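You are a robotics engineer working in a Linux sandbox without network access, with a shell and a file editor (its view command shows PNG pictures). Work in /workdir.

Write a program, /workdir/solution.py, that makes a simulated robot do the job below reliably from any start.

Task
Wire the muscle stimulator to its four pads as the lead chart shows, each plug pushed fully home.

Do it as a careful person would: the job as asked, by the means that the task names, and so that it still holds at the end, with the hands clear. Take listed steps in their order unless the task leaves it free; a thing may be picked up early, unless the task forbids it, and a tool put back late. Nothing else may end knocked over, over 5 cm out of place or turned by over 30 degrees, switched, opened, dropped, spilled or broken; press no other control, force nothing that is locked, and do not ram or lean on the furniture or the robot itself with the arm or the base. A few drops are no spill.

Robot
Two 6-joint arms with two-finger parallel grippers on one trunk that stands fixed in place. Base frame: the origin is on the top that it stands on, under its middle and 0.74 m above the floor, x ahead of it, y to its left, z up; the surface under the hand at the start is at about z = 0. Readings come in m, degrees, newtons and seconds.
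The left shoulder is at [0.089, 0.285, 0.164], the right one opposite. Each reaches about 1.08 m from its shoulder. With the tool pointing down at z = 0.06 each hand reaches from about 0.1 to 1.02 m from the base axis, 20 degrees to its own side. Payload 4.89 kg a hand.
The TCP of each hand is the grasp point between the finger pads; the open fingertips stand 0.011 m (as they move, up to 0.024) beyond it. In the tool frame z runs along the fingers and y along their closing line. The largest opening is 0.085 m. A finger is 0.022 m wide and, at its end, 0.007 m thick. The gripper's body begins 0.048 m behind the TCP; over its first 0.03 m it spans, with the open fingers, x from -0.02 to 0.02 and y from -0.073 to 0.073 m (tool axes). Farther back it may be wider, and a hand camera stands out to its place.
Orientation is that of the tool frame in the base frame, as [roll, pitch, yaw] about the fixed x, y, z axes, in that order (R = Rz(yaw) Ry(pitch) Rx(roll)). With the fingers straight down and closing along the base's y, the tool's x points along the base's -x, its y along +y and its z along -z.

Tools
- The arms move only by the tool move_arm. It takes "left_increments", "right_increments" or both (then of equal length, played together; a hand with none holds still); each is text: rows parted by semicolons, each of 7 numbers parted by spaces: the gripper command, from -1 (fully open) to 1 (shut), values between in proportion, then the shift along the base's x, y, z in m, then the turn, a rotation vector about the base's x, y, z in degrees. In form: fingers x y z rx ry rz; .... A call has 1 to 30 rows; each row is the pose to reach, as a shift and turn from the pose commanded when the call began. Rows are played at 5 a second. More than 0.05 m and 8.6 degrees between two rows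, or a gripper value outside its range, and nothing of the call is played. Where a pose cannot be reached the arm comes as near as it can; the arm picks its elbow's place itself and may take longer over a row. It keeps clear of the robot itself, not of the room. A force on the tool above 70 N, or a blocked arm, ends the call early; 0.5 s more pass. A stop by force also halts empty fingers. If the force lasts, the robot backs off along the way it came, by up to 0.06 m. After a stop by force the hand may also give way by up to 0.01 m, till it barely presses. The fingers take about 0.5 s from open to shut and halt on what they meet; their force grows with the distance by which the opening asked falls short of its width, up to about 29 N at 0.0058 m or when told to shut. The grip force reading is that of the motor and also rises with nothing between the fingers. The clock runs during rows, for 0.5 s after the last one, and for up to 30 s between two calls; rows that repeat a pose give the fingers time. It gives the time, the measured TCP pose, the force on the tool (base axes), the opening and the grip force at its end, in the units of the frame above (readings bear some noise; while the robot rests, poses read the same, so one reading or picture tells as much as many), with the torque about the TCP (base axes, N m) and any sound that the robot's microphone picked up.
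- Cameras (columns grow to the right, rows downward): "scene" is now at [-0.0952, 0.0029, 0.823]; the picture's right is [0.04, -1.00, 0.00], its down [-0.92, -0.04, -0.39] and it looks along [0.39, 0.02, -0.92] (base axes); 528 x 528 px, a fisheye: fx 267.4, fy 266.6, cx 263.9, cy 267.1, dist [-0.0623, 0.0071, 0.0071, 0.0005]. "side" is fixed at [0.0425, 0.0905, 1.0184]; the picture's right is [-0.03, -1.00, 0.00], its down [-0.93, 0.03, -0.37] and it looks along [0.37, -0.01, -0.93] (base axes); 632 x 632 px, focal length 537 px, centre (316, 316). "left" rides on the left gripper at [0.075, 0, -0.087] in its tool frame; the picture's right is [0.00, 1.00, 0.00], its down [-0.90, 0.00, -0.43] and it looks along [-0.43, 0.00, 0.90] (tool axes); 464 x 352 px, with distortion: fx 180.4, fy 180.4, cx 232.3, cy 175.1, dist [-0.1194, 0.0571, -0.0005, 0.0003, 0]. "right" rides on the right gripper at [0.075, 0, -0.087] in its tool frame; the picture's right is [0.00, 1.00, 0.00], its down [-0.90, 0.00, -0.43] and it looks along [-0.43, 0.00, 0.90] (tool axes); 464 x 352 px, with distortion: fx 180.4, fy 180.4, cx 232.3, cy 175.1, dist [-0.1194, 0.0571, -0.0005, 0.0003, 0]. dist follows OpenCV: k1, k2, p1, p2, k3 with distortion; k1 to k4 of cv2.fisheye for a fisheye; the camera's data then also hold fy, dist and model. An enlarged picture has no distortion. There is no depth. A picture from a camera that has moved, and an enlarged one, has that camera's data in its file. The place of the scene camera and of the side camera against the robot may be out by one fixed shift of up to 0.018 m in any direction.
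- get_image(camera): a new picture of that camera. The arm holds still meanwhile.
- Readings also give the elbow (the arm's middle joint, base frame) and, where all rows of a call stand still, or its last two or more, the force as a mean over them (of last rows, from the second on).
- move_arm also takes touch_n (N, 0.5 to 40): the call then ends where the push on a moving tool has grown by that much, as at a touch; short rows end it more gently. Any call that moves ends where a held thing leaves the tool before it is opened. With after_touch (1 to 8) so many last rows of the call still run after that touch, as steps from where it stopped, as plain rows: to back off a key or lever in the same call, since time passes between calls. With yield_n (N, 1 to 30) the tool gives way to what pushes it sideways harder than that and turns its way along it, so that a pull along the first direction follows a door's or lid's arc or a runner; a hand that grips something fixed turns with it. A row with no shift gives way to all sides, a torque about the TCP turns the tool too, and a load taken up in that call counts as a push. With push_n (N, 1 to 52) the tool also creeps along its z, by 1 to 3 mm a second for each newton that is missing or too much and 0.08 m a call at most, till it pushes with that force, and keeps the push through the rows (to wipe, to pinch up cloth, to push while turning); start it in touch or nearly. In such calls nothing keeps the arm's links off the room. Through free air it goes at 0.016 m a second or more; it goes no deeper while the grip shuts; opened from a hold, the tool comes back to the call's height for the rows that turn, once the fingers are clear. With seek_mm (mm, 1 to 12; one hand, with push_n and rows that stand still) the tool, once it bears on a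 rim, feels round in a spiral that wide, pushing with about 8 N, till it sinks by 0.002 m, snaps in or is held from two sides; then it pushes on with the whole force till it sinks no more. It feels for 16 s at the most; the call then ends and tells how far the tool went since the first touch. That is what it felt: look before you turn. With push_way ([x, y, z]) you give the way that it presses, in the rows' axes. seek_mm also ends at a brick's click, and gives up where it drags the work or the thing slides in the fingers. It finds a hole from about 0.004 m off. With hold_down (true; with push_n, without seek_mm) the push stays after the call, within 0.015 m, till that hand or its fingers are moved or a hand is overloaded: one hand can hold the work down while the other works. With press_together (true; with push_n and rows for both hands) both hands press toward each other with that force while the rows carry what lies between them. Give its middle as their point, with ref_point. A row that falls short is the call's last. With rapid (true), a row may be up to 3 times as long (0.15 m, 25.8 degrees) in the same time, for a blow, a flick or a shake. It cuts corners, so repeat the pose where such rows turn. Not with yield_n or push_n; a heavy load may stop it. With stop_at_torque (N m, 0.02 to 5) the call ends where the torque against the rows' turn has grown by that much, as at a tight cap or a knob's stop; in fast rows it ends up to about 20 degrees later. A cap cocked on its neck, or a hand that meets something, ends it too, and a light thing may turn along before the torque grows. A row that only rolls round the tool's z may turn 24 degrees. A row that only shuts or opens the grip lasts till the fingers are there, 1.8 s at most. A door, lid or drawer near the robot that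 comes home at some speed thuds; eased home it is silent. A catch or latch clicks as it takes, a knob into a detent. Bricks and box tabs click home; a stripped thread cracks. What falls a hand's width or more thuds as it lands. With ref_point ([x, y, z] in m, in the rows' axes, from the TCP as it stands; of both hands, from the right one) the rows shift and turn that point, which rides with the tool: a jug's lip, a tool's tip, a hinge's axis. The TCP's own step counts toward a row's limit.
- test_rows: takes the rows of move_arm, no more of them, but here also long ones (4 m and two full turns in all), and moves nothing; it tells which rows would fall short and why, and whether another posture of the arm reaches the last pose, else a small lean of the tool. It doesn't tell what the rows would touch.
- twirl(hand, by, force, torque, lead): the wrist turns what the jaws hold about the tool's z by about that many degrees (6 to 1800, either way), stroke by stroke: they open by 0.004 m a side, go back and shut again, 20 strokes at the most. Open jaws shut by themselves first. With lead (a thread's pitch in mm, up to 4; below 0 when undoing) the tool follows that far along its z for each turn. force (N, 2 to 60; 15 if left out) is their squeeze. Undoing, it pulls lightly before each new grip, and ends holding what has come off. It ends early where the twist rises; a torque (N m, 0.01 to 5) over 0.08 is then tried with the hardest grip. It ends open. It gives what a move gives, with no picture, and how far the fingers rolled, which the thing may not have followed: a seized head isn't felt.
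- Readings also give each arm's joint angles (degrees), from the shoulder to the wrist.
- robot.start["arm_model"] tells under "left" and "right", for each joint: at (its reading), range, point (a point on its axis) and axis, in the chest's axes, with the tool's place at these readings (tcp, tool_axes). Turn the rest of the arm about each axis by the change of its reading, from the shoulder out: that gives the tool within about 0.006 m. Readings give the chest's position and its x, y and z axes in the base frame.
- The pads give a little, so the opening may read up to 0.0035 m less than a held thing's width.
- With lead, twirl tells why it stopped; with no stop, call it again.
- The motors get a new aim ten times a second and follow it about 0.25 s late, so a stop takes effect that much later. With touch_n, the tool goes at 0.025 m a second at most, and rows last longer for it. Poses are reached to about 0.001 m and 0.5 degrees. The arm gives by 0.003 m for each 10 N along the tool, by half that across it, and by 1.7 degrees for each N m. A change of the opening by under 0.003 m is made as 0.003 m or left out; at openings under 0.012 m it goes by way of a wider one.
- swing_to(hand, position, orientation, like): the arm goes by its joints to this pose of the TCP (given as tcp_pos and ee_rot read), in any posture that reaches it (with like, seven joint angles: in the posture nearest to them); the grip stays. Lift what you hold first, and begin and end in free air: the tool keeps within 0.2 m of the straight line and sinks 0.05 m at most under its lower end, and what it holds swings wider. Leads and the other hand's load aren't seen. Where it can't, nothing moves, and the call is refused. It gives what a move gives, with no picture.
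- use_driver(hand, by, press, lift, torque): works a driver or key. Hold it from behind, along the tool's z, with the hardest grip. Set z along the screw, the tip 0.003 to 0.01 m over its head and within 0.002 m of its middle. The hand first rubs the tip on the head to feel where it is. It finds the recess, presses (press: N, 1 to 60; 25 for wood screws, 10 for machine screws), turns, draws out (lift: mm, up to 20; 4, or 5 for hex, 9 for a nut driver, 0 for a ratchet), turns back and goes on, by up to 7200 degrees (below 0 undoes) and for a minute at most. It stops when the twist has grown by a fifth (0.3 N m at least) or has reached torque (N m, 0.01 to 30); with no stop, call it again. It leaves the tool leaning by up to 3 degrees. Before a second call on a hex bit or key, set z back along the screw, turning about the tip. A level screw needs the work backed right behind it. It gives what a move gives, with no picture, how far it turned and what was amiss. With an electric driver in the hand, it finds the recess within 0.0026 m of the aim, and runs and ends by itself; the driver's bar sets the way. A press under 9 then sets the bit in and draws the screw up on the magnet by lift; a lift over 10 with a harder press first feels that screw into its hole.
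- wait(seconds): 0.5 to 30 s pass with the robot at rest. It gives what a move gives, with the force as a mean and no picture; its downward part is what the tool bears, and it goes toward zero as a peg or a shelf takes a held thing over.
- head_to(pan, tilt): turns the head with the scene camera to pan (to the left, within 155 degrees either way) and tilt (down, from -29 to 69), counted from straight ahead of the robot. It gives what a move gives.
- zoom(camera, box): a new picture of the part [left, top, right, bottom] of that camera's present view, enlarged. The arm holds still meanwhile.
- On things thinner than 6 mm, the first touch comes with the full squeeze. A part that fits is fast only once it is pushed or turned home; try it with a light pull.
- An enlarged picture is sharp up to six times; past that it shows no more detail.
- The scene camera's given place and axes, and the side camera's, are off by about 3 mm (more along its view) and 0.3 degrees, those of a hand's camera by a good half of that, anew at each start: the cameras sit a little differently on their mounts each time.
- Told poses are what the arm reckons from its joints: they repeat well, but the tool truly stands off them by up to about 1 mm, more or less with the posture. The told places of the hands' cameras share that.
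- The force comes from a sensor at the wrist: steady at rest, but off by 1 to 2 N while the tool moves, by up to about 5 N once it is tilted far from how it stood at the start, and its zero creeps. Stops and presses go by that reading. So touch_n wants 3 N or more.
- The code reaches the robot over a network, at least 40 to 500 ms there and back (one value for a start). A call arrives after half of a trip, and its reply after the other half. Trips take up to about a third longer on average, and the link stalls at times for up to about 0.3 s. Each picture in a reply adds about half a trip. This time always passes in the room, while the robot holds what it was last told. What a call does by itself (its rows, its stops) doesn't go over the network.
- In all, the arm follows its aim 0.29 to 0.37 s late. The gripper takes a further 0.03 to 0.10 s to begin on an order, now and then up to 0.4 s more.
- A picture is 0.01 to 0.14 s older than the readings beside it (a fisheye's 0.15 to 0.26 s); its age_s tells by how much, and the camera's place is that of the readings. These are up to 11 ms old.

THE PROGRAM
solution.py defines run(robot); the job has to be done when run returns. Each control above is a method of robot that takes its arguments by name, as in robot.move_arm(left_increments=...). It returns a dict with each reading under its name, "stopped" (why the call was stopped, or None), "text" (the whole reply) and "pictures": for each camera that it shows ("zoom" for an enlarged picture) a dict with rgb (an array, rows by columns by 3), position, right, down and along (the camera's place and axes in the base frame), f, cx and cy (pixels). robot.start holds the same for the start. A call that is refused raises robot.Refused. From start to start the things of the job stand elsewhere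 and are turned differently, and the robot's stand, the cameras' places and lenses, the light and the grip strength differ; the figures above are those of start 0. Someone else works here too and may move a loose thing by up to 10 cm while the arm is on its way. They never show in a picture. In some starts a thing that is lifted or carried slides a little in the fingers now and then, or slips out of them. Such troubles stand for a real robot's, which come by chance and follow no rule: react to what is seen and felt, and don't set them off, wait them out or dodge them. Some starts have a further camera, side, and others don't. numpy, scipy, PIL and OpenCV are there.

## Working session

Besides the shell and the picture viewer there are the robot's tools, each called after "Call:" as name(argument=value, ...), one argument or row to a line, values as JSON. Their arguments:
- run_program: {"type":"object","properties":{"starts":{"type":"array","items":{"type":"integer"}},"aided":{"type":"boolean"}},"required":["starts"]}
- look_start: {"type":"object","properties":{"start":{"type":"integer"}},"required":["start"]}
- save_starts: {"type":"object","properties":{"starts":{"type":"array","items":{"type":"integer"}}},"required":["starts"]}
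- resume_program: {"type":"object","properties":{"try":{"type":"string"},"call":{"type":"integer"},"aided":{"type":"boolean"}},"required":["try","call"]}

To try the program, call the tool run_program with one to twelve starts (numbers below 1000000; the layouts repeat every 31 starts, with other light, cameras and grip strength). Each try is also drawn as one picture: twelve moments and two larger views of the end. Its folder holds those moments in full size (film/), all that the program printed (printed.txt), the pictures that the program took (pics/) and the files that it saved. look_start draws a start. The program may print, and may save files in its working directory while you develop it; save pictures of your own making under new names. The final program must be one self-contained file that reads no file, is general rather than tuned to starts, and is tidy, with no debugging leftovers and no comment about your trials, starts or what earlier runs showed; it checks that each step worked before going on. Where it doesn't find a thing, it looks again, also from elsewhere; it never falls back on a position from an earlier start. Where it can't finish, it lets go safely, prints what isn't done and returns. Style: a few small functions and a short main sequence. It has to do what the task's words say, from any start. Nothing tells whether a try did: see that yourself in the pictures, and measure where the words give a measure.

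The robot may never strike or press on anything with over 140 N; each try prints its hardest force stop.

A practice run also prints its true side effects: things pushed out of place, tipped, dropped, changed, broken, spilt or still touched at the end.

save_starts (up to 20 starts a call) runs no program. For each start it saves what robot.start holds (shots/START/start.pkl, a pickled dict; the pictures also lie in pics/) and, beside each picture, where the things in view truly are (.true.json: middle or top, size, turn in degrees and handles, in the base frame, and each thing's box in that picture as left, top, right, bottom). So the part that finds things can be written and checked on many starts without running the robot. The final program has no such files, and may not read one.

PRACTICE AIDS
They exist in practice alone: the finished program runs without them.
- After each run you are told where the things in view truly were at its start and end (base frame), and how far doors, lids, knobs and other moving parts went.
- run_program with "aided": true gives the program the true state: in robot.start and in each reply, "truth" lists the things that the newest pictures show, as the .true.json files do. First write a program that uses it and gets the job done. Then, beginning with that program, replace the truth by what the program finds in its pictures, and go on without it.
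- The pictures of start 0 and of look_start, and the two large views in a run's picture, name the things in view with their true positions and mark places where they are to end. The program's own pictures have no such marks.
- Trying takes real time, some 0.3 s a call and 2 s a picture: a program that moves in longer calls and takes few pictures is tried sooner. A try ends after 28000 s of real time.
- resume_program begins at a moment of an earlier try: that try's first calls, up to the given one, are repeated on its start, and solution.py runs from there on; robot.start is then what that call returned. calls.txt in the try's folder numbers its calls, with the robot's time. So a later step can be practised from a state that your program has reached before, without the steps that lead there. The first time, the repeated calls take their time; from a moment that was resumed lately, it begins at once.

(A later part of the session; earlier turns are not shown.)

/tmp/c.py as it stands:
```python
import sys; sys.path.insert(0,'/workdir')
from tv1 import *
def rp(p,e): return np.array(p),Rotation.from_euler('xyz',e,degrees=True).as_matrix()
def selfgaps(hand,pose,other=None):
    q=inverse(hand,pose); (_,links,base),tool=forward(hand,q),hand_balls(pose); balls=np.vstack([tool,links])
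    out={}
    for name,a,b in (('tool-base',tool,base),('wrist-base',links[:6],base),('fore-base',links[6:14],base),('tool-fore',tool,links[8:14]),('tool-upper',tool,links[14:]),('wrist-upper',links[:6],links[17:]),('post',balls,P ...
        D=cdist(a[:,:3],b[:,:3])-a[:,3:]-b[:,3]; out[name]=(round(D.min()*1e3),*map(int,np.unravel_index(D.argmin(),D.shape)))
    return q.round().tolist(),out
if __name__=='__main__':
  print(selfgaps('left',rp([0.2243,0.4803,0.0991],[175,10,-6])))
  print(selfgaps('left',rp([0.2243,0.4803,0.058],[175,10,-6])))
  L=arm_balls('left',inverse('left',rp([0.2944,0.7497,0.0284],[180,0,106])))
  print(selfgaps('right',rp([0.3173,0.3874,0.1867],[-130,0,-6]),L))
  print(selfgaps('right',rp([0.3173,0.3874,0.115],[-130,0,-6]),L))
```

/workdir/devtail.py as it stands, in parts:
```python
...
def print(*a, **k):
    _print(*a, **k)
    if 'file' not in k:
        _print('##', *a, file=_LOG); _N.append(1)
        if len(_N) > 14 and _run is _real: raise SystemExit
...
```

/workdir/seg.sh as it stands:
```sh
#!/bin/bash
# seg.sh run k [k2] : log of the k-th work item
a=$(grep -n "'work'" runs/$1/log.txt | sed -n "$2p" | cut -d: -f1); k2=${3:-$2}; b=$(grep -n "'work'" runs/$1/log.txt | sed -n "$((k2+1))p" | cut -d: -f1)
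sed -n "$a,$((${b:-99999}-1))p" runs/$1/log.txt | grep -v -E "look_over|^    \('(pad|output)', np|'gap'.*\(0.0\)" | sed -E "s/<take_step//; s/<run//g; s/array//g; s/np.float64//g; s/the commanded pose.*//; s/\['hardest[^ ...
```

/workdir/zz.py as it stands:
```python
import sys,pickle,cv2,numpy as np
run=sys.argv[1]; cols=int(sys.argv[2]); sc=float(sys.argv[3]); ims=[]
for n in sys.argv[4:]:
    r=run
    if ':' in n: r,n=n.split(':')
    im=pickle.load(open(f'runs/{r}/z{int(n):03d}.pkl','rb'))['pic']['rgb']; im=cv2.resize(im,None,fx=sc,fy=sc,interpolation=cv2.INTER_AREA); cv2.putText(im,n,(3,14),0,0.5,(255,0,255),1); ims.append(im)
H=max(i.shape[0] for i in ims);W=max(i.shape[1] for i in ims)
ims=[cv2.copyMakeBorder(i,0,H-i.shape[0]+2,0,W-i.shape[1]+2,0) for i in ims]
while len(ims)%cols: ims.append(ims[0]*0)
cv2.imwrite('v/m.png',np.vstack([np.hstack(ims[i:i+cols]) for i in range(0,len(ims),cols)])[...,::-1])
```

```bash
cd /workdir && cat >> /tmp/c.py <<'E'
  print(selfgaps('left',rp([0.2498,0.473,0.1162],[125,3,0])))
  print(selfgaps('left',rp([0.2498,0.473,0.048],[125,3,0])))
  print(selfgaps('left',rp([0.24,0.473,0.1162],[125,3,0])))
E
python /tmp/c.py | tail -3; W=170 ./seg.sh 030_start6 13 17 | grep -v -E "travel<park|seat|'flat'|check_seats"
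```

```text
([-77.0, -10.0, 139.0, 74.0, 81.0, 100.0], {'tool-base': (22, 1, 8), 'wrist-base': (173, 5, 4), 'fore-base': (161, 2, 4), 'tool-fore': (166, 18, 0), 'tool-upper': (68, 4, 8), 'wrist-upper': (161, 2, 4), 'post': (279, 35, 13)})
([-77.0, 1.0, 144.0, 90.0, 81.0, 100.0], {'tool-base': (53, 5, 8), 'wrist-base': (142, 5, 4), 'fore-base': (133, 1, 4), 'tool-fore': (174, 18, 0), 'tool-upper': (90, 6, 8), 'wrist-upper': (134, 2, 4), 'post': (353, 35, 13)})
([-79.0, -11.0, 140.0, 74.0, 82.0, 99.0], {'tool-base': (14, 1, 8), 'wrist-base': (167, 5, 4), 'fore-base': (156, 1, 4), 'tool-fore': (165, 18, 0), 'tool-upper': (61, 4, 8), 'wrist-upper': (157, 2, 4), 'post': (272, 33, 13)})
 ('work', 'yellow', ['pad', 'output'], 'plug_in', ([ 0.3255, 0.751 , 0. , 190. ]), ('output', 'left', -20))
405 t885 travel<pick_plug<plug_in l [0.5133 0.367 0.3544] [-174, 10, 154] F [0.9, 0.4, 0.7] w 0.026 0.1 
406 t889 travel<pick_plug<plug_in l [0.3066 0.7478 0.111 ] [180, 20, -170] F [1.2, -0.1, -0.2] w 0.026 0.1 
407 z123 look<sight<pick_plug left real 1390
408 t891 come_down<pick_plug<plug_in l [0.3328 0.7509 0.0475] [180, 20, -164] F [0.8, -0.1, -0.8] w 0.026 0.0 
409 t893 come_down<pick_plug<plug_in l [0.3362 0.7525 0.0263] [180, 20, -164] F [0.0, -0.2, -0.3] w 0.026 0.0 
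410 z124 look<pick_plug<plug_in left real 1393
 ('plug', 0.95, ([ 0.7317, -0.1517, 0.7896, 0.2441, -2.2435, 0.0378]))
 ('hold', ([ 0.0179, -0. , 0.0143]), ([ 0.9445, 0. , -0.3286]))
411 t895 grip<take<pick_plug l [0.3362 0.7525 0.0264] [180, 20, -164] F [0.0, 0.4, -0.2] w 0.012 36.9 
412 t897 pick_plug<plug_in l [0.3362 0.7519 0.1062] [-180, 20, -164] F [1.4, -0.5, -0.9] w 0.012 37.0 
413 z125 look<check_hold<pick_plug left real 1398
 ('plug', 0.11, ([-3.3495, 2.4121, 0.0497, 0.0117, -0.0284, 0.0367]))
## yellow lead: the yellow plug is not where it should be
414 t899 put_back<withdraw l [0.3362 0.7517 0.1363] [-180, 20, -164] F [-0.4, 0.0, -0.6] w 0.012 36.5 
415 t901 travel<put_back<withdraw l [0.3365 0.7521 0.066 ] [180, 20, -164] F [0.9, 0.8, -0.4] w 0.012 36.1 
416 t903 put_back<withdraw l [0.3367 0.7526 0.0294] [180, 20, -164] F [-0.3, 0.9, -0.5] w 0.012 37.1 
417 t904 grip<let_go<withdraw l [0.3367 0.7526 0.0294] [180, 20, -164] F [-0.1, 1.0, -0.5] w 0.0265 0.2 
418 t906 let_go<withdraw l [0.3227 0.749 0.1273] [180, 20, -164] F [0.2, 0.2, -0.6] w 0.0265 0.0 
 ('work', 'yellow', ['pad', 'output'], 'plug_in', ([ 0.327 , 0.7495, 0. , 200. ]), ('output', 'left', -12))
426 t926 travel<pick_plug<plug_in l [0.5181 0.3779 0.3485] [-177, 6, 161] F [0.2, 0.5, -0.1] w 0.0265 0.0 
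427 t929 travel<pick_plug<plug_in l [0.3166 0.7457 0.1134] [180, 12, -160] F [0.4, 0.1, -0.2] w 0.0265 0.0 
428 z131 look<sight<pick_plug left real 1430
429 t931 come_down<pick_plug<plug_in l [0.3309 0.7489 0.0475] [180, 12, -160] F [-0.2, 0.5, -0.5] w 0.026 0.0 
430 t933 come_down<pick_plug<plug_in l [0.333 0.7504 0.0254] [180, 12, -160] F [0.5, -0.6, -0.1] w 0.026 0.0 
431 z132 look<pick_plug<plug_in left real 1435
 ('plug', 0.98, ([-0.1652, 0.0463, -0.1724, 0.879 , 0.8012, 0.0791]))
 ('hold', ([ 0.0113, -0. , 0.0176]), ([ 0.9816, 0. , -0.191 ]))
432 t935 grip<take<pick_plug l [0.3329 0.7503 0.0257] [180, 12, -160] F [0.4, -0.2, 0.7] w 0.012 36.8 
433 t937 pick_plug<plug_in l [0.3331 0.7498 0.1059] [180, 12, -160] F [0.3, -0.2, -0.7] w 0.012 36.9 
434 z133 look<check_hold<pick_plug left real 1440
 ('plug', 0.19, ([-2.7454, 2.8387, 0.1388, 0.0195, -0.0049, 0.3632]))
## yellow lead: the yellow plug is not where it should be
435 t939 put_back<withdraw l [0.3328 0.7503 0.136 ] [180, 12, -160] F [0.6, -0.1, -0.3] w 0.012 37.2 
436 t940 travel<put_back<withdraw l [0.3329 0.7502 0.0654] [180, 12, -160] F [-0.1, 0.6, 0.5] w 0.012 36.5 
437 t943 put_back<withdraw l [0.333 0.7505 0.0277] [180, 12, -160] F [0.0, -0.5, -0.7] w 0.012 36.9 
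438 t944 grip<let_go<withdraw l [0.333 0.7504 0.0277] [180, 12, -160] F [-0.3, -0.3, -0.6] w 0.0265 0.0 
439 t946 let_go<withdraw l [0.3254 0.7471 0.1271] [180, 12, -160] F [0.7, 0.1, -0.3] w 0.0265 0.0 
 ('work', 'yellow', ['pad', 'output'], 'plug_in', ([0.5655, 0.7 , 0. , 0. ]), ('output', 'left', -12))
447 t966 travel<pick_plug<plug_in l [0.4308 0.1407 0.4901] [177, 2, -133] F [0.3, -0.1, 0.0] w 0.0265 0.1 
448 t971 travel<pick_plug<plug_in l [0.56 0.6869 0.207 ] [-177, 8, 0] F [0.8, -0.2, -0.6] w 0.0265 0.2 
449 t972 travel<pick_plug<plug_in l [0.5769 0.7001 0.1134] [180, 12, 0] F [0.2, 0.4, 1.5] w 0.0265 0.1 
450 z139 look<sight<pick_plug left real 1474
451 t974 come_down<pick_plug<plug_in l [0.5568 0.7003 0.048 ] [-180, 12, 6] F [0.4, 0.8, 1.2] w 0.0265 0.1 
452 t976 come_down<pick_plug<plug_in l [0.5537 0.6998 0.026 ] [-180, 12, 6] F [0.2, 0.3, 1.8] w 0.0265 0.4 
453 z140 look<pick_plug<plug_in left real 1478
 ('plug', 0.9, ([-1.9391, 1.8277, 0.3312, 0.0837, 0.9966, 0.0157]))
 ('hold', ([ 0.0098, -0. , 0.018 ]), ([ 0.9795, 0. , -0.2015]))
454 t978 grip<take<pick_plug l [0.5538 0.6998 0.0265] [-180, 12, 6] F [0.2, 0.8, 3.0] w 0.0112 37.0 
455 t980 pick_plug<plug_in l [0.5538 0.7 0.1057] [-180, 12, 6] F [0.3, 0.7, 0.6] w 0.0112 36.7 
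456 z141 look<check_hold<pick_plug left real 1485
 ('plug', 0.59, ([ 1.5995, 0.7036, 0.0539, 0.028 , -0.0759, 0.1263]))
457 t984 travel<carry<plug_in l [0.2853 0.4785 0.1948] [175, 12, -7] F [0.0, 0.0, 0.4] w 0.0112 36.6 
458 z142 look<carry<plug_in left real 1495
459 t987 take_aim<plug_in l [0.2626 0.4779 0.1244] [165, 11, -9] F [1.7, 0.4, 1.9] w 0.0112 36.5 
460 z143 look<take_aim<plug_in left real 1502
461 z144 look<check_hold<plug_in left real 1503
 ('plug', 0.54, ([0.0536, 0.5932, 0.0022, 0.0013, 0.027 , 0.1219]))
462 t990 plug_in l [0.2249 0.4811 0.0566] [165, 11, -9] F [0.7, 0.7, 2.5] w 0.0112 37.1 
463 t991 find_hole<plug_in l [0.2348 0.4805 0.0563] [165, 11, -9] F [0.5, 1.1, 1.8] w 0.0112 36.5 
464 t993 find_hole<plug_in l [0.2391 0.4795 0.056 ] [165, 11, -8] F [1.8, -0.7, 1.6] w 0.0112 36.8 row 8 (left hand): TOUCH; the c
 ('peck', (0, 0), 2.0, (([ 0.0115, -0.0008, 0.0177]), ([ 0.9795, 0. , -0.2015])))
465 t994 find_hole<plug_in l [0.232 0.4823 0.0567] [165, 11, -9] F [2.2, 2.0, 1.8] w 0.0112 36.9 
466 t995 find_hole<plug_in l [0.2347 0.4813 0.0552] [165, 11, -9] F [1.0, 0.3, 1.3] w 0.0116 37.1 
467 t998 find_hole<plug_in l [0.238 0.481 0.0552] [165, 12, -9] F [1.0, 1.3, 1.7] w 0.0116 36.7 row 7 (left hand): TOUCH; the c
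 ('peck', (0, 1.6), 0.4, (([ 0.0115, -0.0008, 0.0177]), ([ 0.9795, 0. , -0.2015])))
468 t999 find_hole<plug_in l [0.2319 0.4803 0.0542] [164, 11, -9] F [0.9, 0.8, 1.7] w 0.0116 36.4 
469 t1000 find_hole<plug_in l [0.2349 0.4813 0.0572] [165, 11, -9] F [0.9, 0.3, 1.5] w 0.0116 36.7 
470 t1002 find_hole<plug_in l [0.2386 0.4812 0.0577] [165, 11, -8] F [1.2, 1.0, 2.0] w 0.0116 37.1 row 8 (left hand): TOUCH; the c
 ('peck', (0, -1.6), 1.3, (([ 0.0115, -0.0008, 0.0177]), ([ 0.9795, 0. , -0.2015])))
471 t1003 find_hole<plug_in l [0.2319 0.4813 0.0578] [165, 11, -9] F [1.9, 0.8, 2.1] w 0.0116 36.8 
472 t1004 find_hole<plug_in l [0.234 0.479 0.0566] [165, 11, -9] F [1.2, 0.8, 1.9] w 0.0116 36.9 
473 t1007 find_hole<plug_in l [0.2435 0.4782 0.0569] [164, 11, -9] F [-2.0, 2.1, 2.4] w 0.012 37.2 
 ('peck', (1.5, 0), 6.5, (([ 0.0115, -0.0008, 0.0177]), ([ 0.9795, 0. , -0.2015])))
474 t1013 travel<brace<push_home r [0.3278 0.219 0.2702] [-176, 6, -95] F [-0.8, -0.8, 1.3] w 0.012 0.0 
475 t1015 travel<brace<push_home r [0.3353 0.3935 0.1757] [-173, 13, -89] F [-0.8, -0.3, 0.3] w 0.012 0.2 
476 t1017 brace<push_home<plug_in r [0.3442 0.4067 0.118 ] [-173, 13, -89] F [0.1, -0.1, 1.2] w 0.012 0.0 
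477 t1019 bear_down<push_home<plug_in r [0.3408 0.4064 0.0997] [-173, 13, -89] F [-10.3, -8.9, 37.8] w 0.0132 3.3 
478 t1022 push_home<plug_in l [0.2539 0.4776 0.057 ] [165, 11, -9] F [1.0, 1.2, 1.9] w 0.012 36.5 oF [-14.1, -6.2, 39.4] row 11 (left hand): TOUCH; the 
 ('pushed', 17.1, ([ 3.07 , 1.4318, -0.5701]))
479 t1023 grip<let_go<push_home l [0.2534 0.4775 0.0574] [165, 11, -9] F [0.8, 1.0, 2.0] w 0.0256 0.0 oF [-12.2, -6.9, 37.6] 
480 t1025 let_go<push_home<plug_in l [0.2624 0.4864 0.1554] [165, 11, -9] F [0.8, 0.3, 1.4] w 0.0256 0.0 oF [-11.8, -6.3, 37.6] 
481 t1027 ease_off<withdraw r [0.3432 0.4062 0.104 ] [-172, 13, -89] F [-0.7, -0.1, 0.7] w 0.0127 0.1 
482 t1028 ease_off<withdraw r [0.3357 0.3933 0.1625] [-172, 13, -89] F [-0.5, 0.4, 0.9] w 0.0132 0.0 
 ('work', 'yellow', ['pad', 'output'], 'push_again', ([0.273 , 0.4719, 0.036 ]), '')
492 t1056 travel<carry<push_again l [0.2954 0.2383 0.4476] [171, -4, -127] F [0.1, 0.8, 1.2] w 0.0256 0.1 
493 t1060 travel<carry<push_again l [0.2896 0.495 0.1921] [164, 11, -9] F [0.7, 1.1, 2.2] w 0.0256 0.0 
494 z150 look<carry<push_again left real 1658
495 t1063 take_aim<push_again l [0.263 0.4793 0.1241] [164, 11, -10] F [1.2, 1.2, 1.7] w 0.0256 0.1 
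496 z151 look<take_aim<push_again left real 1661
497 t1065 push_again l [0.2503 0.4916 0.0941] [165, 11, -10] F [1.5, 1.1, 2.3] w 0.0256 0.0 
498 t1067 push_again l [0.241 0.4822 0.0563] [165, 11, -10] F [0.9, 1.3, 2.6] w 0.0256 0.1 
499 t1068 grip<push_again l [0.241 0.4821 0.0563] [165, 11, -10] F [1.1, 1.5, 2.4] w 0.002 37.0 
## yellow lead: the yellow plug is not in the fingers
500 t1070 grip<let_go<withdraw l [0.241 0.4821 0.0563] [165, 11, -10] F [0.9, 1.7, 2.1] w 0.026 0.1 
501 t1072 let_go<withdraw l [0.2504 0.4908 0.1544] [165, 11, -10] F [1.1, 0.2, 0.9] w 0.026 0.1 
 ('work', 'yellow', ['pad', 'output'], 'push_again', ([0.273 , 0.4719, 0.036 ]), '')
509 t1091 travel<carry<push_again l [0.2783 0.2332 0.4534] [173, 0, -127] F [0.5, 0.0, 0.3] w 0.026 0.0 
510 t1095 travel<carry<push_again l [0.2878 0.4783 0.1953] [175, 12, -7] F [0.5, 0.9, 1.9] w 0.026 0.1 
511 z157 look<carry<push_again left real 1701
512 t1098 take_aim<push_again l [0.2632 0.4743 0.1248] [180, 12, -7] F [0.0, -0.4, 1.1] w 0.026 0.0 
513 z158 look<take_aim<push_again left real 1703
514 t1100 push_again l [0.2462 0.4753 0.0962] [180, 12, -7] F [-0.2, 0.9, 0.0] w 0.026 0.0 
515 t1102 push_again l [0.2378 0.4768 0.0576] [180, 12, -7] F [0.5, 0.2, 1.1] w 0.026 0.0 
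516 t1104 grip<push_again l [0.2378 0.4767 0.0574] [180, 12, -7] F [0.5, 0.1, 1.2] w 0.0 29.8 
## yellow lead: the yellow plug is not in the fingers
517 t1105 grip<let_go<withdraw l [0.2378 0.4767 0.0574] [180, 12, -7] F [0.5, 0.4, 1.2] w 0.026 0.1 
518 t1107 let_go<withdraw l [0.2464 0.4753 0.1565] [-180, 12, -7] F [0.2, 0.2, 0.1] w 0.026 0.1 
```

```bash
cd /workdir && python zz.py 030_start6 4 0.75 124 125 132 133 139 140 141 144 143 149 151 156 158 163 165 166; sed -n '/^483/,/work/p' runs/030_start6/log.txt | grep -E "seat|z[0-9]" | cut -c1-100
```

```text
487 z145 look<look_over<survey scene real 1644
488 z146 look<look_over<survey scene real 1645
489 z147 look<look_over<survey scene real 1646
490 z148 look<check_seats<survey scene real 1648
    ('seat', 'red', 0.78, -1.0, 0.78)
    ('seat', 'blue', 0.79, 0.0, 0.79)
    ('seat', 'green', 0.65, 0.0, 0.65)
491 z149 look<check_seats<survey scene real 1649
    ('seat', 'red', 0.72, -0.7, 0.72)
    ('seat', 'blue', 0.89, -0.5, 0.89)
    ('seat', 'yellow', 0.35, 11.5, 0.03)
    ('seat', 'green', 0.86, -0.5, 0.86)
```

View /workdir/v/m.png

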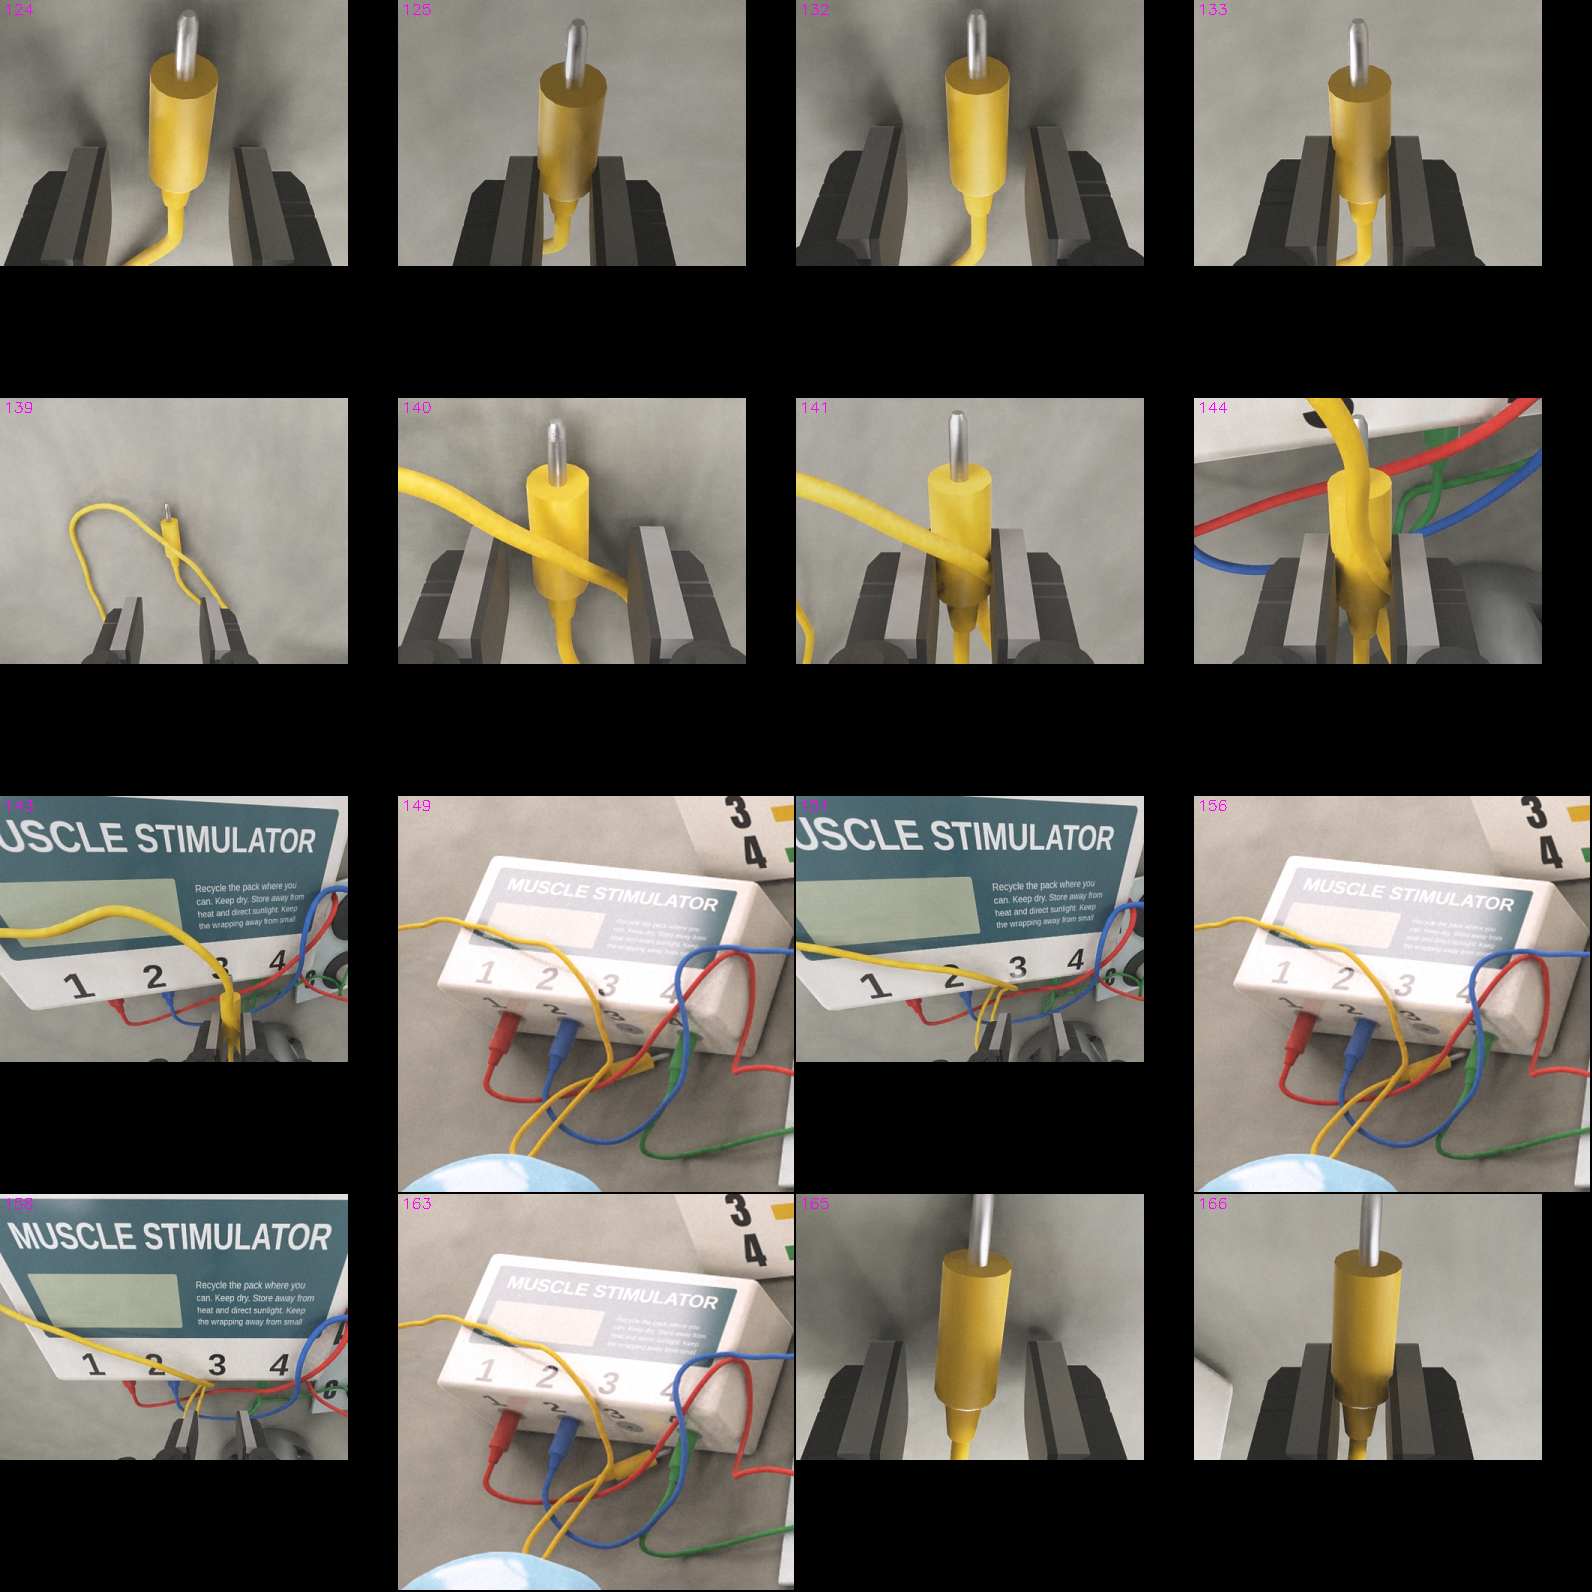

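```bash
cd /workdir && cat t10.py; cat runs/029_start6/printed.txt | cut -c1-600 | head -30; W=170 ./seg.sh 030_start14 7 10 | grep -v -E "travel<park|seat|'flat'|check_seats|find_hole"
```

```text
def rows_text(start, poses, g=0.7):
    return '; '.join(' '.join(f'{n:.5f}' for n in [g, *(p - start[0]), *Rotation.from_matrix(R @ start[1].T).as_rotvec(degrees=True)]) for p, R in poses)

def trial(robot):
    arms = {hand: Arm(robot, hand) for hand in MIRROR}
    clear_the_view(arms)
    for hand in MIRROR:
        a = arms[hand]
        goal = (np.array([0.40, 0.42 if hand == 'left' else 0.40, 0.06]), tool_axes(X, turn(X, 0 if hand == 'left' else 45) @ -UP, 0))
        way = swung(hand, a.q, inverse(hand, shifted(goal, 0.15 * UP)), 0.2)
        way = way[2::3] + [way[-1]]
        poses = way + [goal] + [shifted(goal, -d * X) for d in np.arange(0.08, 0.25, 0.01)]
        t0 = time.time()
        out = robot.test_rows(**{f'{hand}_increments': rows_text(a.told, poses)})
        print(hand, len(way), len(poses), time.time() - t0, out.keys(), out['text'])
        for k, p in enumerate(poses[len(way):]):
            q = inverse(hand, p)
            if q is not None:
                (_, links, base), tool = forward(hand, q), hand_balls(p)
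                print(k + len(way) + 1, p[0], q.round(), gaps_between(np.vstack([tool, links[:6]]), base).min(), gaps_between(tool, links[8:]).min(), gaps_between(arm_balls(hand, q), arms[OTHER[hand]].balls).min())
right 7 25 0.5219676494598389 dict_keys(['stopped', 'text', 'right hand would fall short', 'truth', 'pictures']) right hand would fall short: row 24, 25 (row 24: the arm would meet the robot's body; short by 0.005 m and 0.0 degrees; no clear posture reaches the last pose from here)
8 [0.4  0.4  0.06] [  52.   53.   77.  168.   64. -119.] 0.5302955107893114 0.16651317536713214 0.24316021791901568
9 [0.32 0.4  0.06] [  57.   50.   84.  174.   67. -115.] 0.49823526525751755 0.16145974990967707 0.1683350343670845
10 [0.31 0.4  0.06] [  58.   50.   84.  174.   68. -114.] 0.49475800685388277 0.16084774182437542 0.15918742075412032
11 [0.3  0.4  0.06] [  59.   49.   85.  175.   68. -113.] 0.49140467199079924 0.16024116432247212 0.1501013800412909
12 [0.29 0.4  0.06] [  59.   49.   86.  175.   69. -113.] 0.48817701563803767 0.1596403589851366 0.14108346627573778
13 [0.28 0.4  0.06] [  60.   49.   86.  176.   69. -112.] 0.485076757958047 0.1590456750851755 0.13214113720665158
14 [0.27 0.4  0.06] [  61.   49.   87.  177.   70. -112.] 0.4821055803270115 0.158457469135206 0.12328290265941652
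15 [0.26 0.4  0.06] [  61.   48.   88.  177.   70. -111.] 0.4792651213057884 0.15787610440287078 0.11363770118194373
16 [0.25 0.4  0.06] [  62.   48.   88.  178.   71. -110.] 0.47655697257855073 0.1573019503909883 0.10387582904257384
17 [0.24 0.4  0.06] [  63.   48.   89.  178.   71. -110.] 0.47398267487832696 0.15673538228092868 0.09412842203554343
18 [0.23 0.4  0.06] [  64.   48.   89.  179.   72. -109.] 0.47154371391988487 0.1561767803379088 0.08413624633391721
19 [0.22 0.4  0.06] [  65.   48.   90.  179.   72. -109.] 0.46924151636155415 0.15562652927730006 0.07414508542470098
20 [0.21 0.4  0.06] [  65.   47.   90.  180.   73. -108.] 0.467077445818553 0.15508501759146523 0.06415515030892342
21 [0.2  0.4  0.06] [  66.   47.   90.  180.   73. -107.] 0.4650527989511935 0.1545526368370708 0.05416671480135573
22 [0.19 0.4  0.06] [  67.   47.   91.  180.   74. -107.] 0.463168801651936 0.15402978088326866 0.04418014076569698
23 [0.18 0.4  0.06] [  68.   47.   91.  181.   75. -106.] 0.461426605355636 0.15351684512161493 0.03419591656704874
24 [0.17 0.4  0.06] [  69.   47.   91.  181.   75. -105.] 0.4598272834974439 0.1530142256390711 0.02421471758148332
25 [0.16 0.4  0.06] [  69.   47.   92.  181.   76. -105.] 0.4583718281426869 0.15252231835593957 0.014237505063474366
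Traceback (most recent call last):
  File "solution.py", line 1732, in run
    with suppress(SystemExit): _run(_Spy(robot))
                               ~~~~^^^^^^^^^^^^^
  File "solution.py", line 1688, in trial
    out = robot.test_rows(**{f'{hand}_increments': rows_text(a.told, poses)})
  File "solution.py", line 1708, in call
 ('work', 'red', ['pad', 'output'], 'plug_in', ([ 0.1245, 0.0115, 0. , 200. ]), ('pad', 'right', 48))
185 t417 travel<pick_plug<plug_in r [0.2022 0.0402 0.0844] [-180, -48, -160] F [0.4, -1.8, 0.4] w 0.0262 0.0 
186 z059 look<sight<pick_plug right real 745
187 t419 come_down<pick_plug<plug_in r [0.1443 0.0177 0.043 ] [-180, -48, -160] F [0.2, -1.0, 0.0] w 0.0262 0.0 
188 t421 come_down<pick_plug<plug_in r [0.1365 0.0157 0.0243] [180, -48, -160] F [1.0, -0.8, 2.3] w 0.0262 0.7 
189 z060 look<pick_plug<plug_in right real 749
 ('plug', 0.69, ([-4.5556, 0.4239, 8.2307, -1.5516, 0.1512, -0.2906]))
 ('hold', ([ 0.0003, -0. , 0.0154]), ([0.7248, 0. , 0.689 ]))
190 t423 grip<take<pick_plug r [0.1365 0.0158 0.0246] [-180, -48, -160] F [0.9, -1.5, 0.7] w 0.0122 40.8 
191 t425 pick_plug<plug_in r [0.1369 0.0149 0.1043] [180, -48, -160] F [0.0, -1.6, -0.6] w 0.0122 40.7 
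192 z061 look<check_hold<pick_plug right real 755
 ('plug', 0.44, ([-1.2012, 0.1239, -0.0337, 0.0141, -0.0081, -0.1106]))
193 t430 travel<carry<plug_in r [0.1987 0.1787 0.1959] [180, 47, -120] F [1.2, 0.4, 0.0] w 0.0122 40.3 
194 z062 look<carry<plug_in right real 769
195 t432 take_aim<plug_in r [0.2285 0.2305 0.1057] [180, 47, -120] F [1.3, -0.4, 0.3] w 0.0122 41.3 
196 z063 look<take_aim<plug_in right real 773
197 z064 look<check_hold<plug_in right real 774
 ('plug', 0.4, ([-0.4858, 0.246 , -0.0653, 0.0048, -0.0743, -0.2753]))
198 t434 plug_in r [0.2279 0.2299 0.0703] [180, 47, -120] F [1.5, -0.3, 0.1] w 0.0122 40.5 
199 z065 look<cord_in_gap<shed_cords right real 778
 ('peck', (0, 0), -1.4, (([-0.0009, 0.0014, 0.0142]), ([0.7248, 0. , 0.689 ])))
 ('peck', (0, 1.6), -1.6, (([-0.0009, 0.0014, 0.0142]), ([0.7248, 0. , 0.689 ])))
 ('peck', (0, -1.6), -1.2, (([-0.0009, 0.0014, 0.0142]), ([0.7248, 0. , 0.689 ])))
 ('peck', (1.5, 0), -1.4, (([-0.0009, 0.0014, 0.0142]), ([0.7248, 0. , 0.689 ])))
 ('peck', (-1.5, 0), -1.1, (([-0.0009, 0.0014, 0.0142]), ([0.7248, 0. , 0.689 ])))
 ('peck', (0, 3.2), -1.5, (([-0.0009, 0.0014, 0.0142]), ([0.7248, 0. , 0.689 ])))
 ('peck', (0, -3.2), -1.5, (([-0.0009, 0.0014, 0.0142]), ([0.7248, 0. , 0.689 ])))
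221 t465 plug_in r [0.2284 0.2301 0.0906] [179, 46, -120] F [1.3, -0.4, -0.2] w 0.0118 40.5 
222 t466 take_aim<plug_in r [0.2283 0.2302 0.1052] [180, 46, -120] F [1.5, -0.1, -0.3] w 0.0118 40.5 
223 z066 look<take_aim<plug_in right real 846
224 z067 look<check_hold<plug_in right real 848
 ('plug', 0.49, ([-0.8662, 0.2358, -0.0878, -0.0039, -0.0408, -0.4063]))
225 t468 plug_in r [0.2284 0.2303 0.0703] [180, 46, -120] F [1.0, 0.0, 0.6] w 0.0118 40.6 
226 z068 look<cord_in_gap<shed_cords right real 852
 ('peck', (0, 0), -1.8, (([-0.0015, 0.0019, 0.0136]), ([0.7248, 0. , 0.689 ])))
 ('peck', (0, 1.6), -1.7, (([-0.0015, 0.0019, 0.0136]), ([0.7248, 0. , 0.689 ])))
 ('peck', (0, -1.6), -1.6, (([-0.0015, 0.0019, 0.0136]), ([0.7248, 0. , 0.689 ])))
 ('peck', (1.5, 0), -1.9, (([-0.0015, 0.0019, 0.0136]), ([0.7248, 0. , 0.689 ])))
 ('peck', (-1.5, 0), -1.9, (([-0.0015, 0.0019, 0.0136]), ([0.7248, 0. , 0.689 ])))
 ('peck', (0, 3.2), -1.9, (([-0.0015, 0.0019, 0.0136]), ([0.7248, 0. , 0.689 ])))
 ('peck', (0, -3.2), -1.8, (([-0.0015, 0.0019, 0.0136]), ([0.7248, 0. , 0.689 ])))
248 t500 plug_in r [0.2283 0.2298 0.0901] [-180, 46, -120] F [1.2, -0.1, 0.1] w 0.0118 40.9 
## red lead: the red plug does not enter its hole
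249 t501 put_back<withdraw r [0.228 0.23 0.1197] [-180, 46, -120] F [1.2, 0.4, -0.7] w 0.0118 40.2 
250 t506 travel<put_back<withdraw r [0.1452 0.0248 0.0561] [176, -43, -155] F [0.2, -1.1, -0.4] w 0.0118 40.7 
251 t507 travel<put_back<withdraw r [0.1368 0.0158 0.065 ] [-180, -48, -160] F [0.5, -1.5, -0.3] w 0.0118 40.7 
252 t510 put_back<withdraw r [0.1367 0.016 0.0272] [-180, -48, -160] F [0.6, -1.2, 0.0] w 0.0118 41.0 
253 t511 grip<let_go<withdraw r [0.1366 0.016 0.0267] [-180, -48, -160] F [0.6, -1.2, 0.1] w 0.0255 0.0 
254 t512 let_go<withdraw r [0.1641 0.026 0.1135] [-180, -48, -160] F [0.6, -1.4, -0.7] w 0.0255 0.0 
 ('work', 'red', ['pad', 'output'], 'plug_in', ([ 0.1395, -0.047 , 0. , 250. ]), ('pad', 'right', 42))
261 t526 travel<pick_plug<plug_in r [0.1648 0.0231 0.0921] [180, -42, -110] F [-1.4, -0.3, -1.2] w 0.0255 0.0 
262 z074 look<sight<pick_plug right real 948
263 t527 come_down<pick_plug<plug_in r [ 0.1461 -0.0314 0.0445] [180, -42, -110] F [-1.1, 0.1, -0.8] w 0.0255 0.2 
264 t530 come_down<pick_plug<plug_in r [ 0.1428 -0.0385 0.0251] [180, -42, -110] F [-0.6, -0.3, 0.1] w 0.0255 0.2 
265 z075 look<pick_plug<plug_in right real 951
 ('plug', 0.98, ([-1.1969, -0.202 , -1.2006, 1.6258, 0.0014, -0.0475]))
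 ('hold', ([-0.004 , -0. , 0.0237]), ([0.7521, 0. , 0.659 ]))
266 t532 grip<take<pick_plug r [ 0.1428 -0.0384 0.0255] [180, -42, -110] F [-1.1, 0.0, 0.8] w 0.0122 41.2 
267 t533 pick_plug<plug_in r [ 0.143 -0.0384 0.1054] [180, -42, -110] F [-0.9, -0.1, -1.3] w 0.0122 40.9 
268 z076 look<check_hold<pick_plug right real 957
 ('plug', 0.7, ([ 0.1245, 0.3405, -0.0951, 0.0036, -0.2609, -0.0531]))
269 t538 travel<carry<plug_in r [0.1937 0.1704 0.1985] [180, 49, -120] F [1.3, -0.3, 0.1] w 0.0118 40.7 
270 z077 look<carry<plug_in right real 966
271 t540 take_aim<plug_in r [0.2242 0.2219 0.109 ] [180, 49, -120] F [1.3, 0.0, 0.4] w 0.0118 40.7 
272 z078 look<take_aim<plug_in right real 969
273 z079 look<check_hold<plug_in right real 970
 ('plug', 0.68, ([-0.7503, 0.208 , -0.1804, 0.0118, -0.1912, -0.0658]))
274 t542 plug_in r [0.2235 0.2215 0.0731] [180, 49, -120] F [1.2, -0.4, 0.4] w 0.0118 40.8 
275 z080 look<cord_in_gap<shed_cords right real 973
 ('peck', (0, 0), 4.9, (([-0.0045, 0.0016, 0.0233]), ([0.7521, 0. , 0.659 ])))
278 t550 push_home<plug_in r [0.2235 0.2217 0.0538] [-180, 49, -120] F [2.2, 1.0, 1.7] w 0.0118 40.8 ['heard: snap'] row 12 (right hand): TOUCH; the
 ('pushed', 14.4, ([ 0.3996, -0.0267, 0.4047]))
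279 t551 grip<let_go<push_home r [0.2235 0.2218 0.0538] [-180, 49, -120] F [1.1, -0.2, 0.0] w 0.0255 0.0 
280 t553 let_go<push_home<plug_in r [0.2082 0.1954 0.1395] [-180, 49, -120] F [1.2, -0.5, -0.6] w 0.0255 0.1 
 ('work', 'red', ['output'], 'plug_in', ([ 0.0645, 0.0655, 0. , 310. ]), ('output', 'left', 7))
288 t570 travel<pick_plug<plug_in l [0.039 0.0928 0.2665] [172, -12, -30] F [-0.6, 0.2, 0.6] w 0.0255 0.0 
289 t572 travel<pick_plug<plug_in l [0.0517 0.081 0.1143] [180, -7, -50] F [-0.1, 0.6, 0.6] w 0.0255 0.1 
290 z086 look<sight<pick_plug left real 1004
291 t574 come_down<pick_plug<plug_in l [0.0535 0.0707 0.0465] [180, -7, -47] F [0.1, 0.5, 0.5] w 0.0255 0.0 
292 t575 come_down<pick_plug<plug_in l [0.0532 0.0706 0.0432] [180, -7, -47] F [-0.3, -0.5, 0.2] w 0.0255 0.0 
## red lead: something lies in the way of the fingers
293 t576 grip<let_go<withdraw l [0.0532 0.0707 0.0432] [180, -7, -47] F [-0.3, -0.7, 0.0] w 0.0255 0.1 
294 t578 let_go<withdraw l [0.0506 0.0747 0.1422] [180, -7, -47] F [0.2, -0.2, 0.2] w 0.0255 0.0 
 ('work', 'red', ['output'], 'plug_in', ([ 0.0645, 0.0655, 0. , 310. ]), ('output', 'left', 7))
302 t593 travel<pick_plug<plug_in l [0.0392 0.0924 0.2668] [172, -12, -29] F [-0.4, -0.5, 0.1] w 0.0255 0.2 
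303 t596 travel<pick_plug<plug_in l [0.0521 0.0807 0.1133] [-180, -7, -50] F [-0.5, 0.0, 0.1] w 0.0255 0.0 
304 z092 look<sight<pick_plug left real 1023
305 t597 come_down<pick_plug<plug_in l [0.0544 0.0702 0.047 ] [-180, -7, -47] F [-1.0, -0.3, 0.8] w 0.0255 0.0 
306 t598 come_down<pick_plug<plug_in l [0.0541 0.0694 0.0453] [-180, -7, -47] F [-0.7, 0.1, 0.7] w 0.0255 0.1 
## red lead: something lies in the way of the fingers
307 t600 grip<let_go<withdraw l [0.0541 0.0694 0.0453] [-180, -7, -47] F [-0.7, 0.1, 0.6] w 0.0255 0.0 
308 t602 let_go<withdraw l [0.0507 0.0732 0.1448] [-180, -7, -47] F [-0.8, 0.1, 0.4] w 0.0255 0.2 
 ('pinch', 'left', ([ 0.1965, 0.6625, 0. , 150. ]), (180, 20), ([0.1483, 0.6837]), 'output')
 ('landing', (([0.315, 0.66 , 0. , 0. ]), 0), (0.05265890445110286))
```

```bash
cd /workdir && python zz.py 030_start14 4 0.8 59 60 61 65 86 84 030_start6:$(grep -B0 "cord_in_gap" runs/030_start6/log.txt | sed -n 2p | sed -E 's/.* z0*([0-9]+) .*/\1/') 030_start6:$(grep "cord_in_gap" runs/030_start6/log.txt | tail -1 | sed -E 's/.* z0*([0-9]+) .*/\1/') $(grep "cord_in_gap" runs/030_start14/log.txt | head -1 | sed -E 's/.* z0*([0-9]+) .*/\1/') $(grep "cord_in_gap" runs/030_start5/log.txt | sed -n '3p;4p;6p;8p;12p' | sed -E 's/.* z0*([0-9]+) .*/030_start5:\1/'); grep -B12 -A3 "does not bear" runs/030_start14/log.txt | cut -c1-200; grep -B6 "pad board is not where" runs/030_start5/log.txt | cut -c1-200
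```

```text
365 z109 look<take_aim<plug_in left real 1213
    ('flat', np.float64(1.0), array([ 0.3465,  0.4357,  0.0022,  7.1639, -0.1779, -0.1719]))
366 z110 look<check_hold<plug_in left real 1214
    ('plug', 0.79, array([-0.9253, -0.1374, -0.2591, -0.0825, -0.1429, -0.0043]))
367 t748 plug_in<take_step<run l [0.2459 0.4063 0.057 ] [170, 11, 6] F [0.2, 0.1, 1.1] w 0.0122 40.8   
368 t749 find_hole<plug_in<take_step l [0.2551 0.4069 0.0568] [170, 11, 5] F [-0.1, 0.5, 0.6] w 0.0122 41.6   
369 t752 find_hole<plug_in<take_step l [0.2608 0.4079 0.0555] [170, 11, 6] F [-1.6, 1.0, 0.8] w 0.0122 41.1   row 10 (left hand): TOUCH; the 
    ('peck', (0, 0), 3.0, (array([0.0118, 0.0016, 0.0173]), array([ 0.9827,  0.    , -0.1852])))
370 t757 travel<brace<push_home r [0.2973 0.0629 0.4061] [-129, 53, -63] F [0.9, -0.5, -0.2] w 0.0122 0.1   
371 t760 travel<brace<push_home r [0.3416 0.2972 0.1279] [-129, 53, -62] F [1.4, -0.5, 0.5] w 0.0122 0.0   
372 t762 brace<push_home<plug_in r [0.3701 0.346  0.1054] [-129, 53, -63] F [1.9, -0.9, 1.0] w 0.0122 0.1   
373 t764 bear_down<push_home<plug_in r [0.3674 0.3469 0.095 ] [-126, 55, -60] F [2.7, -0.8, 2.6] w 0.0122 0.1  ['hardest press of base, trunk or arm so far: 71 N'] row 7 (right hand): the arm was bloc
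## yellow lead: the right hand does not bear on the stimulator
374 t765 ease_off<withdraw<take_step r [0.3673 0.347  0.0998] [-127, 54, -60] F [1.1, -0.1, 0.1] w 0.0122 0.0  ['hardest press of base, trunk or arm so far: 71 N'] 
375 t767 ease_off<withdraw<take_step r [0.3397 0.2984 0.1201] [-127, 54, -60] F [1.6, -0.6, 0.2] w 0.0122 0.1  ['hardest press of base, trunk or arm so far: 71 N'] 
376 t768 grip<let_go<withdraw l [0.2598 0.4079 0.056 ] [170, 11, 5] F [-0.3, 1.0, 0.7] w 0.0262 0.1  ['hardest press of base, trunk or arm so far: 71 N'] 
400 t797 travel<carry<plug_in l [0.2498 0.1341 0.1951] [180, 55, -105] F [-0.1, -0.1, -1.0] w 0.012 29.6   
401 z131 look<carry<plug_in left real 1214
    ('pad', np.float32(0.35))
402 t799 travel<carry<plug_in l [0.24   0.216  0.1952] [180, 55, -105] F [-0.3, -0.1, -1.3] w 0.012 29.6   
403 z132 look<carry<plug_in left real 1218
    ('pad', np.float32(0.14))
## green lead: the pad board is not where it wasTraceback (most recent call last):
  File "/workdir/zz.py", line 6, in <module>
    im=pickle.load(open(f'runs/{r}/z{int(n):03d}.pkl','rb'))['pic']['rgb']; im=cv2.resize(im,None,fx=sc,fy=sc,interpolation=cv2.INTER_AREA); cv2.putText(im,n,(3,14),0,0.5,(255,0,255),1); ims.append(im)
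                                     ~~~^^^
ValueError: invalid literal for int() with base 10: '--'
```

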